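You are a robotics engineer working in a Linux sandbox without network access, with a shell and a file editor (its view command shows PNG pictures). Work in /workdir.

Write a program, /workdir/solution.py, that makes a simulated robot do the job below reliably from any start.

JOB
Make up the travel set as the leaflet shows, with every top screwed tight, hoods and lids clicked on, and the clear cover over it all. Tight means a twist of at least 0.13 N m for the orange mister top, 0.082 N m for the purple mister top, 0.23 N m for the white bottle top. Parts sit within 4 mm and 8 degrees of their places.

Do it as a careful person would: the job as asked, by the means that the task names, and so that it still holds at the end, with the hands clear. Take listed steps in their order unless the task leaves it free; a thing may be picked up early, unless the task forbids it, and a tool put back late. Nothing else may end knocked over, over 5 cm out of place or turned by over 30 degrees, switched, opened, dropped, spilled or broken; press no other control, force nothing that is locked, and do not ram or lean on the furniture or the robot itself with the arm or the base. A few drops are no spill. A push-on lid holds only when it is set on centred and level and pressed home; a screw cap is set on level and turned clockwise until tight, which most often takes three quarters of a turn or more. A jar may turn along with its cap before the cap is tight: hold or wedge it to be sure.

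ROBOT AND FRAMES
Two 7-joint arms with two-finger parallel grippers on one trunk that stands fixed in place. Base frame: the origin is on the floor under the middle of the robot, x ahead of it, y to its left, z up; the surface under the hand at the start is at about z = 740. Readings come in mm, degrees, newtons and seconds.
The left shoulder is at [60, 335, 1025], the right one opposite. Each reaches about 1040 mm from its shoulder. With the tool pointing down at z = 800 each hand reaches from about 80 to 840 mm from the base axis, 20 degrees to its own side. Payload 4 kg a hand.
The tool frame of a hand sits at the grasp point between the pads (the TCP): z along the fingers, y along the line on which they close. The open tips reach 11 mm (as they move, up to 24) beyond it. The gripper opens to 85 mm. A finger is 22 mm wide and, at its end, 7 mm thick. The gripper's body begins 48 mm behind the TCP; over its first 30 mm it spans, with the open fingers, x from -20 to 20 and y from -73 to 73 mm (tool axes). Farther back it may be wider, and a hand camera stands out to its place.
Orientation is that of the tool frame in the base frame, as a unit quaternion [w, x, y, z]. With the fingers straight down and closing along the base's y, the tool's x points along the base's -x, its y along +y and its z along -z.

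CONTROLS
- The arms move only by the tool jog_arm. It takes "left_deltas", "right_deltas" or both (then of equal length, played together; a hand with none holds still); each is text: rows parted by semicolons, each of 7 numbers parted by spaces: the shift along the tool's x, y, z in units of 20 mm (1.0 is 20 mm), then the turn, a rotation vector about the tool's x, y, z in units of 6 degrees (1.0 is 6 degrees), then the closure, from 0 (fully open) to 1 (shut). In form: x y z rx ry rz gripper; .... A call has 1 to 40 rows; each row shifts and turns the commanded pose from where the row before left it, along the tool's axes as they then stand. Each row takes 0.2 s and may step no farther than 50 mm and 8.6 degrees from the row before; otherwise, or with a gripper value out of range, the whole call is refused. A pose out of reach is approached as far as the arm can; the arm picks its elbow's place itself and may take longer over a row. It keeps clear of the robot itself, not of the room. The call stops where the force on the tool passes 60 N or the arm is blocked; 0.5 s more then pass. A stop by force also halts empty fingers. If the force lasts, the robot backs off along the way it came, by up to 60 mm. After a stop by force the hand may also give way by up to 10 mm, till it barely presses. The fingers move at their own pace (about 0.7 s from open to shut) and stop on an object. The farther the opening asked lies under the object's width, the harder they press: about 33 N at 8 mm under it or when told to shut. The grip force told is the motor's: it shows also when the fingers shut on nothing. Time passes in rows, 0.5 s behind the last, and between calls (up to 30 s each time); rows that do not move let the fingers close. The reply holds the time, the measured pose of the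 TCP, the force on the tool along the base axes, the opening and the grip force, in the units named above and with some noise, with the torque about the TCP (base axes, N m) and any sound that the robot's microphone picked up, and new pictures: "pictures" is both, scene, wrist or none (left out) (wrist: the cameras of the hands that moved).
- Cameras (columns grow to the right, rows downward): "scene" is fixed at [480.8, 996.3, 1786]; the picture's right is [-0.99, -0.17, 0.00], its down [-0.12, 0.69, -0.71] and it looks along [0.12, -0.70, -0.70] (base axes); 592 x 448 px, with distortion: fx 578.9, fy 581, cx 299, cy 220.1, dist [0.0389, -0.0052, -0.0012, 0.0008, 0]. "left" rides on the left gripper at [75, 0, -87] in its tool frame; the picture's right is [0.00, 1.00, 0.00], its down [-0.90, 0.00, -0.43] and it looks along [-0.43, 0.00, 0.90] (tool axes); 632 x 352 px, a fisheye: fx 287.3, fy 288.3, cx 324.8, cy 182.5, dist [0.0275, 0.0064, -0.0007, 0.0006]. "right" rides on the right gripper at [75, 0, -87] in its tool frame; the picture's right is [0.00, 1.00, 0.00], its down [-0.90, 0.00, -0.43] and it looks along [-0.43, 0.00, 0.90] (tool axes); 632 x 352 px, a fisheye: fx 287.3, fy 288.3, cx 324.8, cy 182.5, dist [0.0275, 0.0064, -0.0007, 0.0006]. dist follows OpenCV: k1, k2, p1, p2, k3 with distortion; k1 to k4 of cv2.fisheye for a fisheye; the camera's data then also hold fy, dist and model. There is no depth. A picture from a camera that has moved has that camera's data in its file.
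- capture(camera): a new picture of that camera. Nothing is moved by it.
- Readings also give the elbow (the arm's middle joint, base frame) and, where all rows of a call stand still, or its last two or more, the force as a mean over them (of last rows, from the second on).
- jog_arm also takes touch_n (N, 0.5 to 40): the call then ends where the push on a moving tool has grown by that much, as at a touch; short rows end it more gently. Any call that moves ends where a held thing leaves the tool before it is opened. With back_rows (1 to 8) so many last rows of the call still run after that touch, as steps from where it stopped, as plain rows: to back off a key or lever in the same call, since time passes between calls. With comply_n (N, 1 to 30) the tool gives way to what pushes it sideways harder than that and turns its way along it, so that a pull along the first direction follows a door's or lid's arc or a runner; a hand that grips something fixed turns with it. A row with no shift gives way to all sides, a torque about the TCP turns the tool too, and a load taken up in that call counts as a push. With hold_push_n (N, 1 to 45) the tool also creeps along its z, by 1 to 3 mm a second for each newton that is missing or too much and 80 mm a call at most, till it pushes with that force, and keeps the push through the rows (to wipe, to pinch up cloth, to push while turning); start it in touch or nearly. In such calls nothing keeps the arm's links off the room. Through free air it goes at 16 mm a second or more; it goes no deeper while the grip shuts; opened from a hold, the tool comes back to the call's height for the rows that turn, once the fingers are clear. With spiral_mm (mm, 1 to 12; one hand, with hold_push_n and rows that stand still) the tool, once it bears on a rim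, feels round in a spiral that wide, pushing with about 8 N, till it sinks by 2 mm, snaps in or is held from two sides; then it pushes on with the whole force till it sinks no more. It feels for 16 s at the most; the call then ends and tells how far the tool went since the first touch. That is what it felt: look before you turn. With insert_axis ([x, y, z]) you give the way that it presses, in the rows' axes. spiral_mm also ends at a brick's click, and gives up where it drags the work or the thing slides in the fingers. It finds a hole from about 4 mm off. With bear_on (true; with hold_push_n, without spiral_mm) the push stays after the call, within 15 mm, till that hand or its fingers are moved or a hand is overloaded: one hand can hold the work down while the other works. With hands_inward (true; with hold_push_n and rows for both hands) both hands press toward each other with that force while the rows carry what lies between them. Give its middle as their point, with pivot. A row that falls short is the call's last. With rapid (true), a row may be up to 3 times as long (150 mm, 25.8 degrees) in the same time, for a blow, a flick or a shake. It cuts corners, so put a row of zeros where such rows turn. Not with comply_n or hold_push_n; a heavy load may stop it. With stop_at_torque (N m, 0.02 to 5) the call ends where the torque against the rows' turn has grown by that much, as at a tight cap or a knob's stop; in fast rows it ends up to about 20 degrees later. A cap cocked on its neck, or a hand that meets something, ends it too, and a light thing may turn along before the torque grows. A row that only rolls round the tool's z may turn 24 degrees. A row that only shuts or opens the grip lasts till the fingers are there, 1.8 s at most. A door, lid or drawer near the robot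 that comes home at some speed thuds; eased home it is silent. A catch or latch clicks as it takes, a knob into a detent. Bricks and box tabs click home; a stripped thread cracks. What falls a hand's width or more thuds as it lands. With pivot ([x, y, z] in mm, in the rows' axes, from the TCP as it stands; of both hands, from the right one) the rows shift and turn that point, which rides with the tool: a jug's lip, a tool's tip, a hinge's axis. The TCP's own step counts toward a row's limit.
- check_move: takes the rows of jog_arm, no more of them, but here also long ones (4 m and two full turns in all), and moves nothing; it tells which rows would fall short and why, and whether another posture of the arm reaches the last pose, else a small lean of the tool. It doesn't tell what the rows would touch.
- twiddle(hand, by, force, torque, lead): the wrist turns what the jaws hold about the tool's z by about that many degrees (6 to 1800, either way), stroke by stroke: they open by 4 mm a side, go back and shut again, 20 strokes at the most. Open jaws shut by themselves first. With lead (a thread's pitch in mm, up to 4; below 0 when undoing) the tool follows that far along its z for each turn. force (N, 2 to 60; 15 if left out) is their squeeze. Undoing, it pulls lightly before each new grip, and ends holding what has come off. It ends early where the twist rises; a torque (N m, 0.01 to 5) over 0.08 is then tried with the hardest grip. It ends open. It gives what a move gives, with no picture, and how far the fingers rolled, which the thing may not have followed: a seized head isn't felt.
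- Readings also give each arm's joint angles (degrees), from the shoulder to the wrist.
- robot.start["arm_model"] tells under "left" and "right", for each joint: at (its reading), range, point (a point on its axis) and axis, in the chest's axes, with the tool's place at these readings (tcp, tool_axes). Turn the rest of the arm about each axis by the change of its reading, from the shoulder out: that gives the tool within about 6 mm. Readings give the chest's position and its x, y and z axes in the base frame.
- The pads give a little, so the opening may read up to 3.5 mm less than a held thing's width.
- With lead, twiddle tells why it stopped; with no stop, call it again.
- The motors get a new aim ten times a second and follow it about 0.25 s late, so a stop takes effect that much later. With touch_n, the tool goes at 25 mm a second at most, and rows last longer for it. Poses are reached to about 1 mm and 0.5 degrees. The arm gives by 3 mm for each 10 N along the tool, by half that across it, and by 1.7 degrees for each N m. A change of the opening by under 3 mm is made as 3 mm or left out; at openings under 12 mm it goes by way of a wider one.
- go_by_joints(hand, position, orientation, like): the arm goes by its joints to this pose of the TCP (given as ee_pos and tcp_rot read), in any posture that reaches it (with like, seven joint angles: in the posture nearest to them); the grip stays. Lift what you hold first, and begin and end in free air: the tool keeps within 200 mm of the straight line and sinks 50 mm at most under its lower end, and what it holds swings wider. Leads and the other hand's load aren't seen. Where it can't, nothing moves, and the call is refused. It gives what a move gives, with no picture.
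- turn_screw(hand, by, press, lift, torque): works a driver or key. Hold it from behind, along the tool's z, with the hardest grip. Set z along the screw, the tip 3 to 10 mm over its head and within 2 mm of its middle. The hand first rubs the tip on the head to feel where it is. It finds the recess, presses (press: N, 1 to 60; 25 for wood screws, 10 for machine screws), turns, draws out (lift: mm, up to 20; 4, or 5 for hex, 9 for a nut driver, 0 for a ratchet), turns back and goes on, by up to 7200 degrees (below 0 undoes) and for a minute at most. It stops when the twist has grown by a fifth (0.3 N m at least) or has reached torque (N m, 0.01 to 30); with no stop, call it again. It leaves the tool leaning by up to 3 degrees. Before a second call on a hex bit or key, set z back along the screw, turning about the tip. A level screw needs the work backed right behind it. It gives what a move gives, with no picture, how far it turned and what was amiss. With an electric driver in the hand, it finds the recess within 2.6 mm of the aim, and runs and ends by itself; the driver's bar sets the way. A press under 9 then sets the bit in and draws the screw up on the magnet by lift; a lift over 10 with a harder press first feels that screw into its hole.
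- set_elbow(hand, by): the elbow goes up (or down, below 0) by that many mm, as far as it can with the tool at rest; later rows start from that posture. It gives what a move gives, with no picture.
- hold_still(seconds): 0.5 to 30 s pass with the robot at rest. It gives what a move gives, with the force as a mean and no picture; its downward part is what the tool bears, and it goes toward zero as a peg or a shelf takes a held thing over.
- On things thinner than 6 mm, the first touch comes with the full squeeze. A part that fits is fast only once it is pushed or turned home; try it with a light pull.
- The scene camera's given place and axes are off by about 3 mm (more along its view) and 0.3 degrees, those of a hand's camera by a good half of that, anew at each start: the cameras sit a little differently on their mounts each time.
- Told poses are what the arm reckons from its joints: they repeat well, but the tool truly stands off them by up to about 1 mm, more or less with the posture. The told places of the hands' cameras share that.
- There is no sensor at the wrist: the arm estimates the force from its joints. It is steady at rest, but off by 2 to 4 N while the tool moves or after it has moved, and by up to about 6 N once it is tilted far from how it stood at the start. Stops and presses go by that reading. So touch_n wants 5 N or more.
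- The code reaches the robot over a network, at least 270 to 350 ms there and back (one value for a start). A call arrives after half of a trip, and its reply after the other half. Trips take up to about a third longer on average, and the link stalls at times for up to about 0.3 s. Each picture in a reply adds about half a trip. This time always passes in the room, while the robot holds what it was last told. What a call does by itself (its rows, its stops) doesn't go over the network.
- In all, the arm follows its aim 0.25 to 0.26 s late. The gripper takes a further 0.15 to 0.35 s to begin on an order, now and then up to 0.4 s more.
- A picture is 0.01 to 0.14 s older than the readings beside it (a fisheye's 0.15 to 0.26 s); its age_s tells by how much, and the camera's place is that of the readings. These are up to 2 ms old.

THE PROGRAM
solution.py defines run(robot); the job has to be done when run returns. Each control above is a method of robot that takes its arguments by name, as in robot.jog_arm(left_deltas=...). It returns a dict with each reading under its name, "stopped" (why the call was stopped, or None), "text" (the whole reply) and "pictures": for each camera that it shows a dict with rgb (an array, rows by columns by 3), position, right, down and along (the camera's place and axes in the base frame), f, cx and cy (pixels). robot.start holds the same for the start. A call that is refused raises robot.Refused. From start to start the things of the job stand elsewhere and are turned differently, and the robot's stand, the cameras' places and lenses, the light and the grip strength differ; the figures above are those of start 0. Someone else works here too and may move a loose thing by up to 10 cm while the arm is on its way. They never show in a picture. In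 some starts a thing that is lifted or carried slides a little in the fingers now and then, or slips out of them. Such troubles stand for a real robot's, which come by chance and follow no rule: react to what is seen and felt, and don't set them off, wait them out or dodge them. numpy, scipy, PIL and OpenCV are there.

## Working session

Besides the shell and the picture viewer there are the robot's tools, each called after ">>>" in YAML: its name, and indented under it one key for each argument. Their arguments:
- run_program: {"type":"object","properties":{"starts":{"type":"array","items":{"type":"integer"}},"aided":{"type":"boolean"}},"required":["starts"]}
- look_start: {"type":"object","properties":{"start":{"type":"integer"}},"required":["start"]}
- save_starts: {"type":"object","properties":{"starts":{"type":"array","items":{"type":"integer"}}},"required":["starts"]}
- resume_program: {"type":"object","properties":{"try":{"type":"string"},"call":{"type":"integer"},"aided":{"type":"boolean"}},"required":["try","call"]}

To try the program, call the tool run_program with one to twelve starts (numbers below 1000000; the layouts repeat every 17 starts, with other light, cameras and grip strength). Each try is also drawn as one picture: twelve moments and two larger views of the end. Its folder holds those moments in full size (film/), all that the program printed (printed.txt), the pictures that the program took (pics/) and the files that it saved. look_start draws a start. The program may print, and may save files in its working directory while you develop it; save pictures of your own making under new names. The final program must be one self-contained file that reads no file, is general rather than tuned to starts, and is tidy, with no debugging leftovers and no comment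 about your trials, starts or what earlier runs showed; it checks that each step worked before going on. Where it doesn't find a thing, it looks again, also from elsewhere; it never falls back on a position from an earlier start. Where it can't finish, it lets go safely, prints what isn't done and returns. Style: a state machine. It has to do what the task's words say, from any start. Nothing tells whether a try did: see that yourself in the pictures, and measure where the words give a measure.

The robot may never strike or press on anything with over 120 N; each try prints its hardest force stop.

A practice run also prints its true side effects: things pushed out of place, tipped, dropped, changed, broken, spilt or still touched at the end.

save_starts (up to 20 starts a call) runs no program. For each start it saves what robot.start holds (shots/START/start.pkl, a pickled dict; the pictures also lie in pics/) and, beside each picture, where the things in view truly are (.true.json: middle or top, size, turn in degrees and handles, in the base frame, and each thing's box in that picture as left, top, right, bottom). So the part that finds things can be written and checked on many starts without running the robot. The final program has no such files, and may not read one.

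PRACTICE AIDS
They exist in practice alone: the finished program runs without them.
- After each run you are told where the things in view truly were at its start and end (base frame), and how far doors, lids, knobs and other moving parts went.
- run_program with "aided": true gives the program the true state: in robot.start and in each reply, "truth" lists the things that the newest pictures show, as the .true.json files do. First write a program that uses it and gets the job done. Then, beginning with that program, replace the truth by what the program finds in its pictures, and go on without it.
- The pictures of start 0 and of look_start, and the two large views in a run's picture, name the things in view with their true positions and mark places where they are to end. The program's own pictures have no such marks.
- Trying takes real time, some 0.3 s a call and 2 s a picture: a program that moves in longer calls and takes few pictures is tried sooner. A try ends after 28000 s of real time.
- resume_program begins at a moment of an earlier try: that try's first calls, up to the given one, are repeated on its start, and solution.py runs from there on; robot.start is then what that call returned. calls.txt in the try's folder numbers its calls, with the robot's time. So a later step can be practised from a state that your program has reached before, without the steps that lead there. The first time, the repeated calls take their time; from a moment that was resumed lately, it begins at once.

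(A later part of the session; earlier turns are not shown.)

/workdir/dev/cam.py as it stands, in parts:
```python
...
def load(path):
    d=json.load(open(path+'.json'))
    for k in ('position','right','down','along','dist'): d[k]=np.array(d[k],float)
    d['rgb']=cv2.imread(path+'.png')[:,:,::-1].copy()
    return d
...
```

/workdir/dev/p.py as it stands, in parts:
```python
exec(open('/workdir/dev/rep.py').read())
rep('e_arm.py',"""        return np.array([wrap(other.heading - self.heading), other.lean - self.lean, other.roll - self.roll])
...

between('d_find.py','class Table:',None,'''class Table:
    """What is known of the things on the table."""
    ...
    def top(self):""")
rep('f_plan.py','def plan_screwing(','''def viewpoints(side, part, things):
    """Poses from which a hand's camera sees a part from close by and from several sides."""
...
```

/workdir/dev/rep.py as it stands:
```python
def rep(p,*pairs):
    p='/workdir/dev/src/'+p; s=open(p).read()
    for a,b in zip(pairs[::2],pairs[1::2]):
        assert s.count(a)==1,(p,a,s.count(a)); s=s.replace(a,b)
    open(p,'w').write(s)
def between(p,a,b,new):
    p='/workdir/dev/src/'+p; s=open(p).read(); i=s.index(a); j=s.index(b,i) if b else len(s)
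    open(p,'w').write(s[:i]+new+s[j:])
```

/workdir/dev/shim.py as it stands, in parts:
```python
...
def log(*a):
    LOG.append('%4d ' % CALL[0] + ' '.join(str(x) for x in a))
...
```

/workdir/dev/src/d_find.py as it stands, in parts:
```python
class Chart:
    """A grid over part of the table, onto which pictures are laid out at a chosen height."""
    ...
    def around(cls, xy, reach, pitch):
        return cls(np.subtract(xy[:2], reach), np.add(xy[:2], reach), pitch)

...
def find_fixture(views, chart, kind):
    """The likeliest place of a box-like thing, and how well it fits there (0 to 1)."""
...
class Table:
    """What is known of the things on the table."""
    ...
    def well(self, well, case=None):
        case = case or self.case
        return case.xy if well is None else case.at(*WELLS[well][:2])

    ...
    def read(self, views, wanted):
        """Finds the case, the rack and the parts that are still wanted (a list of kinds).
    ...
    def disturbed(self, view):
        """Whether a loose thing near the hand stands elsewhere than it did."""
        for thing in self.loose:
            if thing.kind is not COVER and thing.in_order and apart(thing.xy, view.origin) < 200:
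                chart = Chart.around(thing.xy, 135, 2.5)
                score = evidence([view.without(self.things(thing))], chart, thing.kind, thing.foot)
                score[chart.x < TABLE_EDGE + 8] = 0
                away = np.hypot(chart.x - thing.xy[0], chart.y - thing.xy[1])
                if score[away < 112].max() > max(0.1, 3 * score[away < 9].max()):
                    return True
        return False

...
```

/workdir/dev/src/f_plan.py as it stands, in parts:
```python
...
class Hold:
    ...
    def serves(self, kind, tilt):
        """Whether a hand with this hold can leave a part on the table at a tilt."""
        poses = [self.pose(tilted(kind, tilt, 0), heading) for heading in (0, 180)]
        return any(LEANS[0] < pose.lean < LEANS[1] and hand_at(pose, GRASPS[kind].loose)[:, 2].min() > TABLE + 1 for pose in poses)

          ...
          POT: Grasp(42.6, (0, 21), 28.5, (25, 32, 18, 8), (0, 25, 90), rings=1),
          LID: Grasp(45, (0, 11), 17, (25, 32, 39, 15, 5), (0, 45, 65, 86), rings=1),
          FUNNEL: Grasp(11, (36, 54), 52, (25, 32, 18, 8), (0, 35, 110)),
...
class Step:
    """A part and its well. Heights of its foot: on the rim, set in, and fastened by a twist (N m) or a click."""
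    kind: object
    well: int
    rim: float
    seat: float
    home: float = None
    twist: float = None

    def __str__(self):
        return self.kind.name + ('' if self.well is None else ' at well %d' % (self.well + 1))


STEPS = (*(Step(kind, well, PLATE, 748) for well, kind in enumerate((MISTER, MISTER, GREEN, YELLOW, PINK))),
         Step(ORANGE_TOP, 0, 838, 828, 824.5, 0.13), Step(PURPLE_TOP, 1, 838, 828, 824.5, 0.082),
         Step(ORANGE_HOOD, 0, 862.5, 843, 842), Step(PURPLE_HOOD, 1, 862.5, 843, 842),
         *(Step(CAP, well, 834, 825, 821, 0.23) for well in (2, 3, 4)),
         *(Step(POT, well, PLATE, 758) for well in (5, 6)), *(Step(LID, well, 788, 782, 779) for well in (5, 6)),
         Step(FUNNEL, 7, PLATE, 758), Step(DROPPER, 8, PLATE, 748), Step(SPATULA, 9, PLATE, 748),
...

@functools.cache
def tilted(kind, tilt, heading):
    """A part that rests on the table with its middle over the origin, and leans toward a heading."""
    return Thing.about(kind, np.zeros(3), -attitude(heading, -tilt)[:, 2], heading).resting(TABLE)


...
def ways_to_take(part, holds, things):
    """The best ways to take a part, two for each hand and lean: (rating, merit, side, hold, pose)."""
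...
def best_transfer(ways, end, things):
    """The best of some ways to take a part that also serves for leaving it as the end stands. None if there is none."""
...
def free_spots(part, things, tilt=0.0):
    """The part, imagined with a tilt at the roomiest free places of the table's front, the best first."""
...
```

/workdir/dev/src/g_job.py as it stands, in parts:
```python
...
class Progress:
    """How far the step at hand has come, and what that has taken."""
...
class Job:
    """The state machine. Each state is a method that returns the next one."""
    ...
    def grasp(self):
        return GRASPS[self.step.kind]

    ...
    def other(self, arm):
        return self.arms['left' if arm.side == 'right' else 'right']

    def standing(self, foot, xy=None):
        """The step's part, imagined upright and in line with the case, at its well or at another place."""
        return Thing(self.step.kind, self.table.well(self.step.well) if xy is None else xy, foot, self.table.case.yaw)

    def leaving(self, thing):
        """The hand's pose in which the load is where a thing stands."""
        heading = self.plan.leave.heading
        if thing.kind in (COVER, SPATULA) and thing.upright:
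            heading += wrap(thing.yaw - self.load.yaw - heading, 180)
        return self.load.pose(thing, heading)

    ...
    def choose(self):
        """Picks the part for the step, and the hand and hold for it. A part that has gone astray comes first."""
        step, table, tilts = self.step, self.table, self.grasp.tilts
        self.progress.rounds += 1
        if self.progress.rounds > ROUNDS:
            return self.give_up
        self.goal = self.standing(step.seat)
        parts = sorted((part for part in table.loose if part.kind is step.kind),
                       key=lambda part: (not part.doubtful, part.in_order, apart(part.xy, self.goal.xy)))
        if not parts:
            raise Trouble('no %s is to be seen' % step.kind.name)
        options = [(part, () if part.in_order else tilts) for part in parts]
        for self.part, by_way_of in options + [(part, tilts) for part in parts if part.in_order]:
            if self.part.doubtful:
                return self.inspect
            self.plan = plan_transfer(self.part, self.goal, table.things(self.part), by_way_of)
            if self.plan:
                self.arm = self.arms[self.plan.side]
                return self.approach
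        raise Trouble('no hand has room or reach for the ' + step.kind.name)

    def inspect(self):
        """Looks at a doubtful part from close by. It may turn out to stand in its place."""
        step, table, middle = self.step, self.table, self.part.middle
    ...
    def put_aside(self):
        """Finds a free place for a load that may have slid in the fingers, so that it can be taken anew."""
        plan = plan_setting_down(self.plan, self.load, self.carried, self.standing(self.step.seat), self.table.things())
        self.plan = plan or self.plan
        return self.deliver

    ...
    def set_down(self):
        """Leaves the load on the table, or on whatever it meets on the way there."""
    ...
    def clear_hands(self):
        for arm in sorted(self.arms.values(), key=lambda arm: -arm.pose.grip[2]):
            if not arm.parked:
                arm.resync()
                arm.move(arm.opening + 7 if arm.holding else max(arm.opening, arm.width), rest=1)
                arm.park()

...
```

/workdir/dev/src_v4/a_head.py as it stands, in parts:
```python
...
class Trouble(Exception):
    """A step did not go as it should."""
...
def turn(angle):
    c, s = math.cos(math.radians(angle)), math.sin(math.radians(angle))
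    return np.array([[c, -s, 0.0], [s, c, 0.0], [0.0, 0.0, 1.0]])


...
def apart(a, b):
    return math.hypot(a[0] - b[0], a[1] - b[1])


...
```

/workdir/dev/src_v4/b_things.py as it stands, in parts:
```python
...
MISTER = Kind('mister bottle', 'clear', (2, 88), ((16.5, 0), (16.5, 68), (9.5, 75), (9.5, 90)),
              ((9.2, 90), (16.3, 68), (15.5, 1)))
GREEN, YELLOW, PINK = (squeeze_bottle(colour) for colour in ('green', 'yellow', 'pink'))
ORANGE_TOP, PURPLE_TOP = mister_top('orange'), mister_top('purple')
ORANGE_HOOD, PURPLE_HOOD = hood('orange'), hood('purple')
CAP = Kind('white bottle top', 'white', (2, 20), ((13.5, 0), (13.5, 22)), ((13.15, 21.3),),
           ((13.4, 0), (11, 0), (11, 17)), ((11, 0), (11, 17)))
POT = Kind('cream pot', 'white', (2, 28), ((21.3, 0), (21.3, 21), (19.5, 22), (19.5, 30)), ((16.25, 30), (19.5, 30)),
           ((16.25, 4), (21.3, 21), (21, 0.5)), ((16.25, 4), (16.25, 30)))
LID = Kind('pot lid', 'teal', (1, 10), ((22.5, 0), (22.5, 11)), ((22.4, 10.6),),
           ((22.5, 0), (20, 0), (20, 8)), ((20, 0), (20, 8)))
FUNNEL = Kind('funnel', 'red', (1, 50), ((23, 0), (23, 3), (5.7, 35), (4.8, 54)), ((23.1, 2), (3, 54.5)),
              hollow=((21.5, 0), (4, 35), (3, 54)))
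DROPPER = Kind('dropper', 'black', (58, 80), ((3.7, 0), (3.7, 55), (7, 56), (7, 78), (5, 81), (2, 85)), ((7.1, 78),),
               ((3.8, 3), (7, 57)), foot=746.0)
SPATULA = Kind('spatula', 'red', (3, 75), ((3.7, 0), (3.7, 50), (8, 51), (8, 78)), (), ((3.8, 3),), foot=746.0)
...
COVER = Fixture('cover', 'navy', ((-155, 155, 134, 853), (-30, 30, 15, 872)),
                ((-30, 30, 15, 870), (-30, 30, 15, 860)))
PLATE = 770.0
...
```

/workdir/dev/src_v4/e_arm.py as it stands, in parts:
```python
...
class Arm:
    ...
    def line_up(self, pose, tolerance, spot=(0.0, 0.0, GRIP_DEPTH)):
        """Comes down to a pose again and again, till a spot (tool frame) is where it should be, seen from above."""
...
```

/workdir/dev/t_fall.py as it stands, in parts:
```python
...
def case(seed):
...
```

View /workdir/v/a.png

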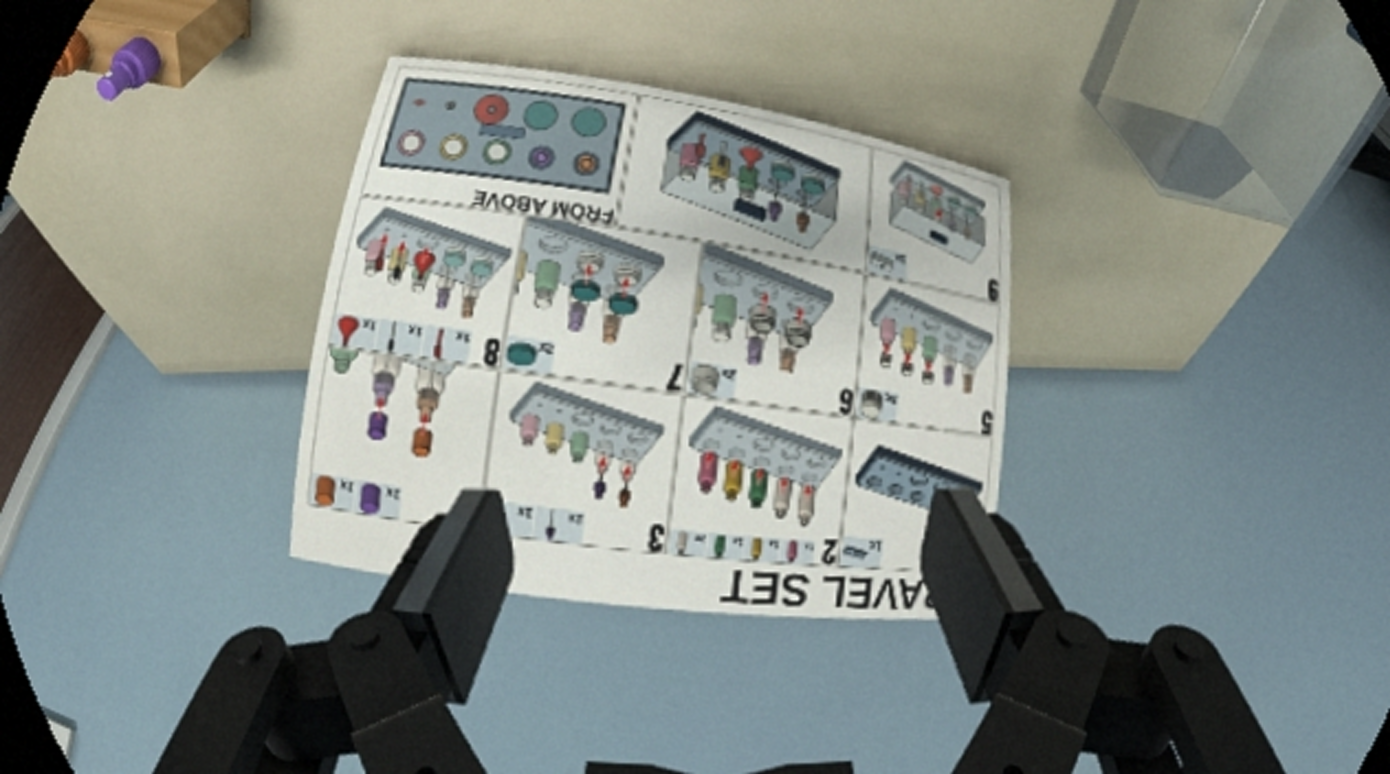

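```bash
cd /workdir; python - <<'E'
exec(open('/workdir/dev/rep.py').read())
rep('f_plan.py',"(0, 45, 65, 86), rings=1)","(0, 45, 65, 93), rings=1)",
'''    """A part and its well. Heights of its foot: on the rim, set in, and fastened by a twist (N m) or a click."""
    kind: object
''','''    """A part, with the number of its picture in the leaflet, and its well.

    The heights are those of its foot: on the rim, set in, and fastened by a twist (N m) or with a click.
    """
    number: int
    kind: object
''')
between('f_plan.py','STEPS = (','\n\n\n@functools.cache\ndef tilted','''STEPS = (*(Step(2, kind, well, PLATE, 748) for well, kind in enumerate((MISTER, MISTER, GREEN, YELLOW, PINK))),
         Step(3, ORANGE_TOP, 0, 838, 828, 824.5, 0.13), Step(3, PURPLE_TOP, 1, 838, 828, 824.5, 0.082),
         Step(4, ORANGE_HOOD, 0, 862.5, 843, 842), Step(4, PURPLE_HOOD, 1, 862.5, 843, 842),
         *(Step(5, CAP, well, 834, 825, 821, 0.23) for well in (2, 3, 4)),
         *(Step(6, POT, well, PLATE, 758) for well in (5, 6)),
         *(Step(7, LID, well, 788, 782, 779) for well in (5, 6)),
         Step(8, FUNNEL, 7, PLATE, 758), Step(8, DROPPER, 8, PLATE, 748), Step(8, SPATULA, 9, PLATE, 748),
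         Step(9, COVER, None, PLATE, 761))''')
rep('g_job.py',"""                return self.approach
        raise Trouble('no hand has room or reach for the ' + step.kind.name)
""","""                return self.approach
        # There may be room once the other parts of the same picture are out of the way.
        self.todo.sort(key=lambda other: (other.number, other is step))
        raise Trouble('no hand has room or reach for the ' + step.kind.name)
""")
between('d_find.py','''        for thing in self.loose:
            if thing.kind is not COVER and thing.in_order''','''                chart = Chart.around(thing.xy, 135, 2.5)''','''        for thing in self.loose:
            if thing.kind is COVER and apart(thing.xy, view.origin) < 260:
                seen, score = find_fixture([view], Chart.around(thing.xy, 125, 2.5), COVER)
                if score > 0.3 and apart(seen.xy, thing.xy) > 30:
                    return True
            elif thing.in_order and apart(thing.xy, view.origin) < 200:
''')
E
cat > dev/x8.py <<'E'
# experiment: pots, lids that are first turned over, and a funnel that is first left on the rim
DONE = set()
_init = Job.__init__
def init(self, robot):
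    _init(self, robot); self.todo = list(STEPS[12:17])
Job.__init__ = init
_read = Table.read
Table.read = lambda self, views, wanted: _read(self, views, list(wanted) + [s.kind for s in STEPS[:12] + STEPS[17:]])
_choose = Job.choose
def choose(self):
    step = self.step
    if step.kind is LID and step not in DONE:
        self.goal = self.standing(step.seat)
        for part in [p for p in self.table.loose if p.kind is LID and p.in_order]:
            things = self.table.things(part)
            ways = ways_to_take(part, [(m, h) for m, h in self.grasp.possible if h.serves(LID, 106)], things)
            for spot in free_spots(part, things, 106):
                plan = best_transfer(ways, spot, things)
                if plan:
                    DONE.add(step); self.part, self.plan, self.arm = part, plan, self.arms[plan.side]; return self.approach
    return _choose(self)
Job.choose = choose
_tip = Job.tip_in
def tip_in(self):
    if self.step in DONE: return _tip(self)
    DONE.add(self.step); a = np.random.default_rng(int(self.table.case.xy[0] * 100)).uniform(0, 360)
    self.arm.line_up(self.leaving(self.standing(self.step.rim + 1, self.target + 2.5 * turn(a)[:2, 0])), 0.6, self.load.foot)
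    return self.release
Job.tip_in = tip_in
def give_up(self):
    log('!! GIVEUP', self.step); well = self.step.well
    if self.load and self.arm.holding:
        self.put_aside()
        if self.plan.end is self.goal: self.plan = replace(self.plan, leave=self.plan.take, end=self.part)
        self.set_down()
    self.load = None; self.clear_hands()
    self.todo = [s for s in self.todo if s.well != well]; self.progress = Progress()
    return self.survey if self.todo else self.finish
Job.give_up = give_up
ROUNDS = 12
E
python dev/mk.py extra=x8.py show=5; grep -n "Step(" dev/*.py | head -3
```

```text
(no output)
```

>>> run_program:
  starts: [0,3,5,8,10,14]
  aided: true

```text
start 0: the program ran to its end; ended at 796 s after 270 calls; force stops 0; side effects: none; picture: runs/048_start0/film.png
truly, at the start (base frame, mm): travel case middle [733.0, 34.0, 755.0], turned -96.0 degrees; mister bottle middle [632.0, -172.0, 785.0], turned -102.0 degrees; mister bottle middle [641.0, -237.0, 785.0], turned -86.0 degrees; green squeeze bottle middle [606.0, 38.0, 783.0], turned -95.0 degrees; yellow squeeze bottle middle [536.0, -132.0, 783.0], turned -110.0 degrees; pink squeeze bottle middle [565.0, -18.0, 783.0], turned -95.0 degrees; cream pot middle [584.0, 211.0, 755.0], turned -81.0 degrees; cream pot middle [543.0, 115.0, 755.0], turned -74.0 degrees; travel funnel middle [563.0, 290.0, 767.0], turned -107.0 degrees; dropper middle [725.0, -347.0, 788.0], turned -114.0 degrees; cream spatula middle [746.0, -301.0, 785.0], turned -114.0 degrees; case cover middle [734.0, 432.0, 806.0], turned -3.0 degrees; orange mister top middle [773.0, -242.0, 803.0], turned -114.0 degrees; orange mister hood middle [652.0, -306.0, 752.0], turned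 -89.0 degrees; purple mister top middle [796.0, -192.0, 803.0], turned -114.0 degrees; purple mister hood middle [581.0, -367.0, 752.0], turned -70.0 degrees
truly, at the end (base frame, mm): travel case middle [734.0, 34.0, 755.0], turned -96.0 degrees; mister bottle middle [632.0, -172.0, 785.0], turned -102.0 degrees; mister bottle middle [641.0, -237.0, 785.0], turned -86.0 degrees; green squeeze bottle middle [606.0, 38.0, 783.0], turned -95.0 degrees; yellow squeeze bottle middle [536.0, -132.0, 783.0], turned -110.0 degrees; pink squeeze bottle middle [565.0, -18.0, 783.0], turned -95.0 degrees; cream pot middle [714.0, 147.0, 773.0], turned -83.0 degrees; cream pot middle [708.0, 82.0, 773.0], turned -55.0 degrees; travel funnel middle [702.0, 14.0, 785.0], turned -137.0 degrees; dropper middle [725.0, -347.0, 788.0], turned -114.0 degrees; cream spatula middle [746.0, -301.0, 785.0], turned -114.0 degrees; case cover middle [734.0, 432.0, 806.0], turned -3.0 degrees; orange mister top middle [773.0, -242.0, 803.0], turned -114.0 degrees; orange mister hood middle [652.0, -306.0, 752.0], turned -89.0 degrees; purple mister top middle [796.0, -192.0, 803.0], turned -114.0 degrees; purple mister hood middle [581.0, -367.0, 752.0], turned -70.0 degrees
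left | 0 | cpu 112

start 3: the program ran to its end; ended at 772 s after 277 calls; force stops 0; side effects: none; picture: runs/048_start3/film.png
truly, at the start (base frame, mm): travel case middle [731.0, 25.0, 755.0], turned -87.0 degrees; mister bottle middle [708.0, -186.0, 785.0], turned -92.0 degrees; mister bottle middle [617.0, -233.0, 785.0], turned -125.0 degrees; green squeeze bottle middle [590.0, 23.0, 783.0], turned -90.0 degrees; yellow squeeze bottle middle [576.0, -127.0, 783.0], turned -101.0 degrees; pink squeeze bottle middle [558.0, -54.0, 783.0], turned -63.0 degrees; cream pot middle [565.0, 207.0, 755.0], turned -110.0 degrees; cream pot middle [586.0, 112.0, 755.0], turned -86.0 degrees; travel funnel middle [561.0, 304.0, 767.0], turned -74.0 degrees; dropper middle [773.0, -372.0, 788.0], turned -99.0 degrees; cream spatula middle [781.0, -323.0, 785.0], turned -99.0 degrees; case cover middle [687.0, 430.0, 806.0], turned 4.0 degrees; orange mister top middle [792.0, -259.0, 803.0], turned -99.0 degrees; orange mister hood middle [597.0, -318.0, 752.0], turned -115.0 degrees; purple mister top middle [800.0, -205.0, 803.0], turned -99.0 degrees; purple mister hood middle [556.0, -374.0, 752.0], turned -121.0 degrees
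truly, at the end (base frame, mm): travel case middle [734.0, 25.0, 755.0], turned -87.0 degrees; mister bottle middle [708.0, -186.0, 785.0], turned -92.0 degrees; mister bottle middle [617.0, -233.0, 785.0], turned -125.0 degrees; green squeeze bottle middle [590.0, 23.0, 783.0], turned -90.0 degrees; yellow squeeze bottle middle [576.0, -127.0, 783.0], turned -101.0 degrees; pink squeeze bottle middle [558.0, -54.0, 783.0], turned -63.0 degrees; cream pot middle [700.0, 69.0, 773.0], turned -133.0 degrees; cream pot middle [695.0, 136.0, 773.0], turned -80.0 degrees; travel funnel middle [704.0, 1.0, 785.0], turned -175.0 degrees; dropper middle [773.0, -372.0, 788.0], turned -99.0 degrees; cream spatula middle [781.0, -323.0, 785.0], turned -99.0 degrees; case cover middle [687.0, 430.0, 806.0], turned 4.0 degrees; orange mister top middle [792.0, -259.0, 803.0], turned -99.0 degrees; orange mister hood middle [597.0, -318.0, 752.0], turned -115.0 degrees; purple mister top middle [800.0, -205.0, 803.0], turned -99.0 degrees; purple mister hood middle [556.0, -374.0, 752.0], turned -121.0 degrees
left | 0 | cpu 93 |  224 !! check funnel at well 8 review |  245 !! TROUBLE tip_in the funnel does not go in |  245 !! put_aside funnel at well 8 deliver

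start 5: the program ran to its end; ended at 709 s after 262 calls; force stops 0; side effects: none; picture: runs/048_start5/film.png
truly, at the start (base frame, mm): travel case middle [729.0, 42.0, 755.0], turned -96.0 degrees; mister bottle middle [610.0, -110.0, 785.0], turned -82.0 degrees; mister bottle middle [651.0, -228.0, 785.0], turned -65.0 degrees; green squeeze bottle middle [595.0, 80.0, 783.0], turned -96.0 degrees; yellow squeeze bottle middle [537.0, -98.0, 783.0], turned -124.0 degrees; pink squeeze bottle middle [569.0, -9.0, 783.0], turned -59.0 degrees; cream pot middle [536.0, 197.0, 755.0], turned -78.0 degrees; cream pot middle [603.0, 144.0, 755.0], turned -105.0 degrees; travel funnel middle [567.0, 276.0, 767.0], turned -86.0 degrees; dropper middle [751.0, -391.0, 788.0], turned -79.0 degrees; cream spatula middle [742.0, -342.0, 785.0], turned -79.0 degrees; case cover middle [667.0, 423.0, 806.0], turned 2.0 degrees; orange mister top middle [729.0, -278.0, 803.0], turned -79.0 degrees; orange mister hood middle [566.0, -297.0, 752.0], turned -107.0 degrees; purple mister top middle [718.0, -224.0, 803.0], turned -79.0 degrees; purple mister hood middle [635.0, -391.0, 752.0], turned -106.0 degrees
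truly, at the end (base frame, mm): travel case middle [729.0, 42.0, 755.0], turned -96.0 degrees; mister bottle middle [610.0, -110.0, 785.0], turned -82.0 degrees; mister bottle middle [651.0, -228.0, 785.0], turned -65.0 degrees; green squeeze bottle middle [595.0, 80.0, 783.0], turned -96.0 degrees; yellow squeeze bottle middle [537.0, -98.0, 783.0], turned -124.0 degrees; pink squeeze bottle middle [569.0, -9.0, 783.0], turned -59.0 degrees; cream pot middle [702.0, 91.0, 773.0], turned -65.0 degrees; cream pot middle [710.0, 157.0, 773.0], turned -69.0 degrees; travel funnel middle [695.0, 23.0, 785.0], turned -133.0 degrees; dropper middle [751.0, -391.0, 788.0], turned -79.0 degrees; cream spatula middle [742.0, -342.0, 785.0], turned -79.0 degrees; case cover middle [667.0, 423.0, 806.0], turned 2.0 degrees; orange mister top middle [729.0, -278.0, 803.0], turned -79.0 degrees; orange mister hood middle [566.0, -297.0, 752.0], turned -107.0 degrees; purple mister top middle [718.0, -224.0, 803.0], turned -79.0 degrees; purple mister hood middle [635.0, -391.0, 752.0], turned -106.0 degrees
left | 0 | cpu 86 |  217 !! press_with_tips pot lid at well 7 check |  236 !! check funnel at well 8 review

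start 8: the program ran to its end; ended at 615 s after 232 calls; force stops 0; side effects: none; picture: runs/048_start8/film.png
truly, at the start (base frame, mm): travel case middle [673.0, 38.0, 755.0], turned -91.0 degrees; mister bottle middle [674.0, -182.0, 785.0], turned -86.0 degrees; mister bottle middle [640.0, -252.0, 785.0], turned -88.0 degrees; green squeeze bottle middle [562.0, 24.0, 783.0], turned -96.0 degrees; yellow squeeze bottle middle [528.0, -110.0, 783.0], turned -79.0 degrees; pink squeeze bottle middle [558.0, -42.0, 783.0], turned -100.0 degrees; cream pot middle [561.0, 195.0, 755.0], turned -93.0 degrees; cream pot middle [531.0, 113.0, 755.0], turned -107.0 degrees; travel funnel middle [542.0, 279.0, 767.0], turned -81.0 degrees; dropper middle [760.0, -351.0, 788.0], turned -115.0 degrees; cream spatula middle [781.0, -305.0, 785.0], turned -115.0 degrees; case cover middle [743.0, 418.0, 806.0], turned -2.0 degrees; orange mister top middle [808.0, -246.0, 803.0], turned -115.0 degrees; orange mister hood middle [676.0, -304.0, 752.0], turned -70.0 degrees; purple mister top middle [831.0, -196.0, 803.0], turned -115.0 degrees; purple mister hood middle [654.0, -385.0, 752.0], turned -98.0 degrees
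truly, at the end (base frame, mm): travel case middle [672.0, 36.0, 755.0], turned -91.0 degrees; mister bottle middle [674.0, -182.0, 785.0], turned -86.0 degrees; mister bottle middle [640.0, -252.0, 785.0], turned -88.0 degrees; green squeeze bottle middle [562.0, 24.0, 783.0], turned -96.0 degrees; yellow squeeze bottle middle [528.0, -110.0, 783.0], turned -79.0 degrees; pink squeeze bottle middle [558.0, -42.0, 783.0], turned -100.0 degrees; cream pot middle [643.0, 148.0, 773.0], turned -69.0 degrees; cream pot middle [643.0, 83.0, 773.0], turned -105.0 degrees; travel funnel middle [640.0, 15.0, 785.0], turned -98.0 degrees; dropper middle [760.0, -351.0, 788.0], turned -115.0 degrees; cream spatula middle [781.0, -305.0, 785.0], turned -115.0 degrees; case cover middle [743.0, 418.0, 806.0], turned -2.0 degrees; orange mister top middle [808.0, -246.0, 803.0], turned -115.0 degrees; orange mister hood middle [676.0, -304.0, 752.0], turned -70.0 degrees; purple mister top middle [831.0, -196.0, 803.0], turned -115.0 degrees; purple mister hood middle [654.0, -385.0, 752.0], turned -98.0 degrees
left | 0 | cpu 65 |  181 !! check funnel at well 8 review |  202 !! TROUBLE tip_in the funnel does not go in |  202 !! put_aside funnel at well 8 deliver

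start 10: the program ran to its end; ended at 1043 s after 350 calls; force stops 0; side effects: none; picture: runs/048_start10/film.png
truly, at the start (base frame, mm): travel case middle [708.0, 54.0, 755.0], turned -77.0 degrees; mister bottle middle [626.0, -175.0, 785.0], turned -73.0 degrees; mister bottle middle [632.0, -254.0, 785.0], turned -110.0 degrees; green squeeze bottle middle [530.0, 40.0, 783.0], turned -91.0 degrees; yellow squeeze bottle middle [537.0, -133.0, 783.0], turned -80.0 degrees; pink squeeze bottle middle [562.0, -36.0, 783.0], turned -100.0 degrees; cream pot middle [538.0, 190.0, 755.0], turned -87.0 degrees; cream pot middle [560.0, 112.0, 755.0], turned -85.0 degrees; travel funnel middle [583.0, 296.0, 767.0], turned -92.0 degrees; dropper middle [832.0, -332.0, 788.0], turned -59.0 degrees; cream spatula middle [806.0, -289.0, 785.0], turned -59.0 degrees; case cover middle [701.0, 440.0, 806.0], turned 2.0 degrees; orange mister top middle [773.0, -234.0, 803.0], turned -59.0 degrees; orange mister hood middle [607.0, -306.0, 752.0], turned -115.0 degrees; purple mister top middle [745.0, -186.0, 803.0], turned -59.0 degrees; purple mister hood middle [609.0, -348.0, 752.0], turned -91.0 degrees
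truly, at the end (base frame, mm): travel case middle [708.0, 54.0, 755.0], turned -77.0 degrees; mister bottle middle [626.0, -175.0, 785.0], turned -73.0 degrees; mister bottle middle [632.0, -254.0, 785.0], turned -110.0 degrees; green squeeze bottle middle [530.0, 40.0, 783.0], turned -91.0 degrees; yellow squeeze bottle middle [537.0, -133.0, 783.0], turned -80.0 degrees; pink squeeze bottle middle [562.0, -36.0, 783.0], turned -100.0 degrees; cream pot middle [668.0, 92.0, 773.0], turned -93.0 degrees; cream pot middle [653.0, 156.0, 773.0], turned -107.0 degrees; travel funnel middle [682.0, 26.0, 785.0], turned -95.0 degrees; dropper middle [832.0, -332.0, 788.0], turned -59.0 degrees; cream spatula middle [806.0, -289.0, 785.0], turned -59.0 degrees; case cover middle [701.0, 440.0, 806.0], turned 2.0 degrees; orange mister top middle [773.0, -234.0, 803.0], turned -59.0 degrees; orange mister hood middle [607.0, -306.0, 752.0], turned -115.0 degrees; purple mister top middle [745.0, -186.0, 803.0], turned -59.0 degrees; purple mister hood middle [609.0, -348.0, 752.0], turned -91.0 degrees
left | 0 | cpu 150 |   17 !! TROUBLE approach the cream pot is not where it was seen |  292 !! GIVEUP pot lid at well 7 |  325 !! check funnel at well 8 review

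start 14: the program ran to its end; ended at 849 s after 291 calls; force stops 0; side effects: none; picture: runs/048_start14/film.png
truly, at the start (base frame, mm): travel case middle [681.0, 53.0, 755.0], turned -89.0 degrees; mister bottle middle [649.0, -171.0, 785.0], turned -71.0 degrees; mister bottle middle [723.0, -252.0, 785.0], turned -100.0 degrees; green squeeze bottle middle [565.0, 64.0, 783.0], turned -92.0 degrees; yellow squeeze bottle middle [522.0, -127.0, 783.0], turned -94.0 degrees; pink squeeze bottle middle [563.0, -8.0, 783.0], turned -78.0 degrees; cream pot middle [565.0, 208.0, 755.0], turned -96.0 degrees; cream pot middle [543.0, 127.0, 755.0], turned -95.0 degrees; travel funnel middle [549.0, 277.0, 767.0], turned -83.0 degrees; dropper middle [813.0, -360.0, 788.0], turned -104.0 degrees; cream spatula middle [825.0, -311.0, 785.0], turned -104.0 degrees; case cover middle [673.0, 409.0, 806.0], turned -4.0 degrees; orange mister top middle [842.0, -248.0, 803.0], turned -104.0 degrees; orange mister hood middle [607.0, -297.0, 752.0], turned -89.0 degrees; purple mister top middle [855.0, -195.0, 803.0], turned -104.0 degrees; purple mister hood middle [749.0, -395.0, 752.0], turned -64.0 degrees
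truly, at the end (base frame, mm): travel case middle [681.0, 53.0, 755.0], turned -89.0 degrees; mister bottle middle [649.0, -171.0, 785.0], turned -71.0 degrees; mister bottle middle [723.0, -252.0, 785.0], turned -100.0 degrees; green squeeze bottle middle [565.0, 64.0, 783.0], turned -92.0 degrees; yellow squeeze bottle middle [522.0, -127.0, 783.0], turned -94.0 degrees; pink squeeze bottle middle [563.0, -8.0, 783.0], turned -78.0 degrees; cream pot middle [647.0, 164.0, 773.0], turned -81.0 degrees; cream pot middle [648.0, 99.0, 773.0], turned -110.0 degrees; travel funnel middle [649.0, 31.0, 785.0], turned -141.0 degrees; dropper middle [813.0, -360.0, 788.0], turned -104.0 degrees; cream spatula middle [825.0, -311.0, 785.0], turned -104.0 degrees; case cover middle [673.0, 409.0, 806.0], turned -4.0 degrees; orange mister top middle [842.0, -248.0, 803.0], turned -104.0 degrees; orange mister hood middle [607.0, -297.0, 752.0], turned -89.0 degrees; purple mister top middle [855.0, -195.0, 803.0], turned -104.0 degrees; purple mister hood middle [749.0, -395.0, 752.0], turned -64.0 degrees
left | 0 | cpu 111 |   75 !! TROUBLE approach the pot lid is not where it was seen |  263 !! check funnel at well 8 review
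```

```bash
cd /workdir/runs; for s in 0 3 5 8 10 14; do echo "$s: $(grep -E "plan .* pot lid|inspected .* pot lid" 048_start$s/log.txt | sed -E 's/.*plan .*take.* (l-?[0-9]+)\.[0-9] r.*leave.* (l-?[0-9]+)\.[0-9] r.*VIA pot lid\(([0-9]+)\.[0-9],(-?[0-9]+).* (t[0-9]+|ax).*/[\1 \2 \3,\4 \5]/; s/.*plan .*leave.*/GO |/; s/.*inspected [a-z]+ pot lid\(([0-9]+)\.[0-9],(-?[0-9]+).* (t[0-9]+|ax).*/\1,\2:\3/' | tr '\n' ' ')"; done
```

```text
0: [l65 l-41 601,156 t106] 621,177:t180 [l-25 l62 614,175 t93] 611,168:t90 [l-25 l65 605,170 ax] 605,169:ax GO | [l65 l-41 660,295 t106] 656,261:t180 [l55 l-32 655,254 t93] 653,263:t91 [l-25 l65 660,265 ax] 660,265:t180 [l-45 l42 654,265 t93] 652,263:t90 [l-5 l40 656,265 t45] 652,267:ax GO | 
3: [l65 l-41 595,225 t106] 590,195:t180 [l-45 l42 584,195 t93] 582,192:t90 [l-24 l65 585,195 ax] 585,194:ax GO | [l65 l-41 655,300 t106] 650,270:t180 [l-45 l42 644,270 t93] 642,284:t90 [l4 l50 651,285 t45] 650,285:ax GO | 
5: [l65 l-41 665,300 t106] 666,269:t180 [l55 l-32 665,264 t93] 668,274:t91 [l-36 l55 670,275 ax] 670,275:t180 [l-45 l42 664,275 t93] 660,265:t91 [l-15 l30 661,275 t45] 652,276:ax GO | GO | 
8: [l65 l-41 553,111 t106] 535,130:t180 [l-25 l62 544,130 t93] 542,128:t90 [l-24 l65 550,130 ax] 550,130:ax GO | GO | 
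10: [l65 l-41 551,151 t106] 570,171:t180 [l65 l-22 555,170 t93] 557,169:t90 [l44 l-45 555,135 ax] 554,135:ax GO | [l65 l-41 695,315 t106] 695,285:t180 [l55 l-32 695,279 t93] 693,289:t91 [l-35 l55 695,290 ax] 695,290:t180 [l-35 l52 691,286 t93] 691,297:t90 [l55 l-35 690,300 ax] 690,300:t180 [l-35 l52 686,296 t93] 692,302:t90 [l55 l-35 660,265 ax] 
14: [l65 l-41 695,-324 t106] 690,-353:t180 [l-35 l52 684,-335 t93] 632,-398:t180 [l-45 l42 664,-335 t93] 662,-334:t91 [l3 l50 681,-335 t45] 689,-335:ax GO | [l65 l-41 690,-329 t106] 693,-358:t180 [l-35 l52 689,-335 t93] 686,-327:t90 [l4 l50 681,-335 t45] 681,-335:ax GO | 
```

```bash
cd /workdir; ls dev dev/src; wc -l dev/src/*; cat dev/mk.py
```

```text
dev:
bang.sh
base.py
cam.py
data.py
drops.pkl
e1.py
e10.py
e11.py
e12.py
e13.py
e14.py
e15.py
e16.py
e2.py
e3.py
e4.py
e5.py
e6.py
e7.py
e8.py
e9.py
gt44.pkl
ins.py
lib.py
mk.py
mont.py
p.py
par.sh
pr.py
rep.py
shim.py
slides.py
src
src_v1
src_v2
src_v3
src_v4
stat.py
t1.py
t6.py
t_chk.py
t_cov.py
t_dist.py
t_drop.py
t_exam.py
t_fall.py
t_fit.py
t_fit2.py
t_fun.py
t_held.py
t_held2.py
t_held3.py
t_hood.py
t_ladder.py
t_plan.py
t_read.py
t_side.py
t_slide.py
t_stuck.py
t_wide.py
tw.py
worlds.pkl
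x1.py
x2.py
x3.py
x4.py
x5.py
x6.py
x7.py
x8.py

dev/src:
a_head.py
b_things.py
c_view.py
d_find.py
e_arm.py
f_plan.py
g_job.py
   149 dev/src/a_head.py
   235 dev/src/b_things.py
   186 dev/src/c_view.py
   498 dev/src/d_find.py
   254 dev/src/e_arm.py
   335 dev/src/f_plan.py
   502 dev/src/g_job.py
  2159 total
"""python dev/mk.py [stop=N] [one=1] [from=RUN:CALL] [extra=file] | final"""
import sys, glob, pickle
a = dict(x.split('=') for x in sys.argv[1:] if '=' in x)
src = ''.join(open(f).read() for f in sorted(glob.glob('/workdir/dev/src/[a-y]_*.py')))
if 'final' not in sys.argv:
    state = None
    if 'from' in a:
        run, call = a['from'].split(':'); st = pickle.load(open(glob.glob('/workdir/runs/' + run + '*/meta.pkl')[0], 'rb'))['states']
        state = (int(call), st[int(call)])
    if 'extra' in a: src += '\n' + open('/workdir/dev/' + a['extra']).read()
    src += '\nSTOP = %s; ONE_TROUBLE = %s; STATE = %r; SHOW = %s\n' % (a.get('stop', 99), a.get('one', 0), state, a.get('show', 6)) + open('/workdir/dev/shim.py').read()
open('/workdir/solution.py', 'w').write(src); compile(src, 's', 'exec')
```

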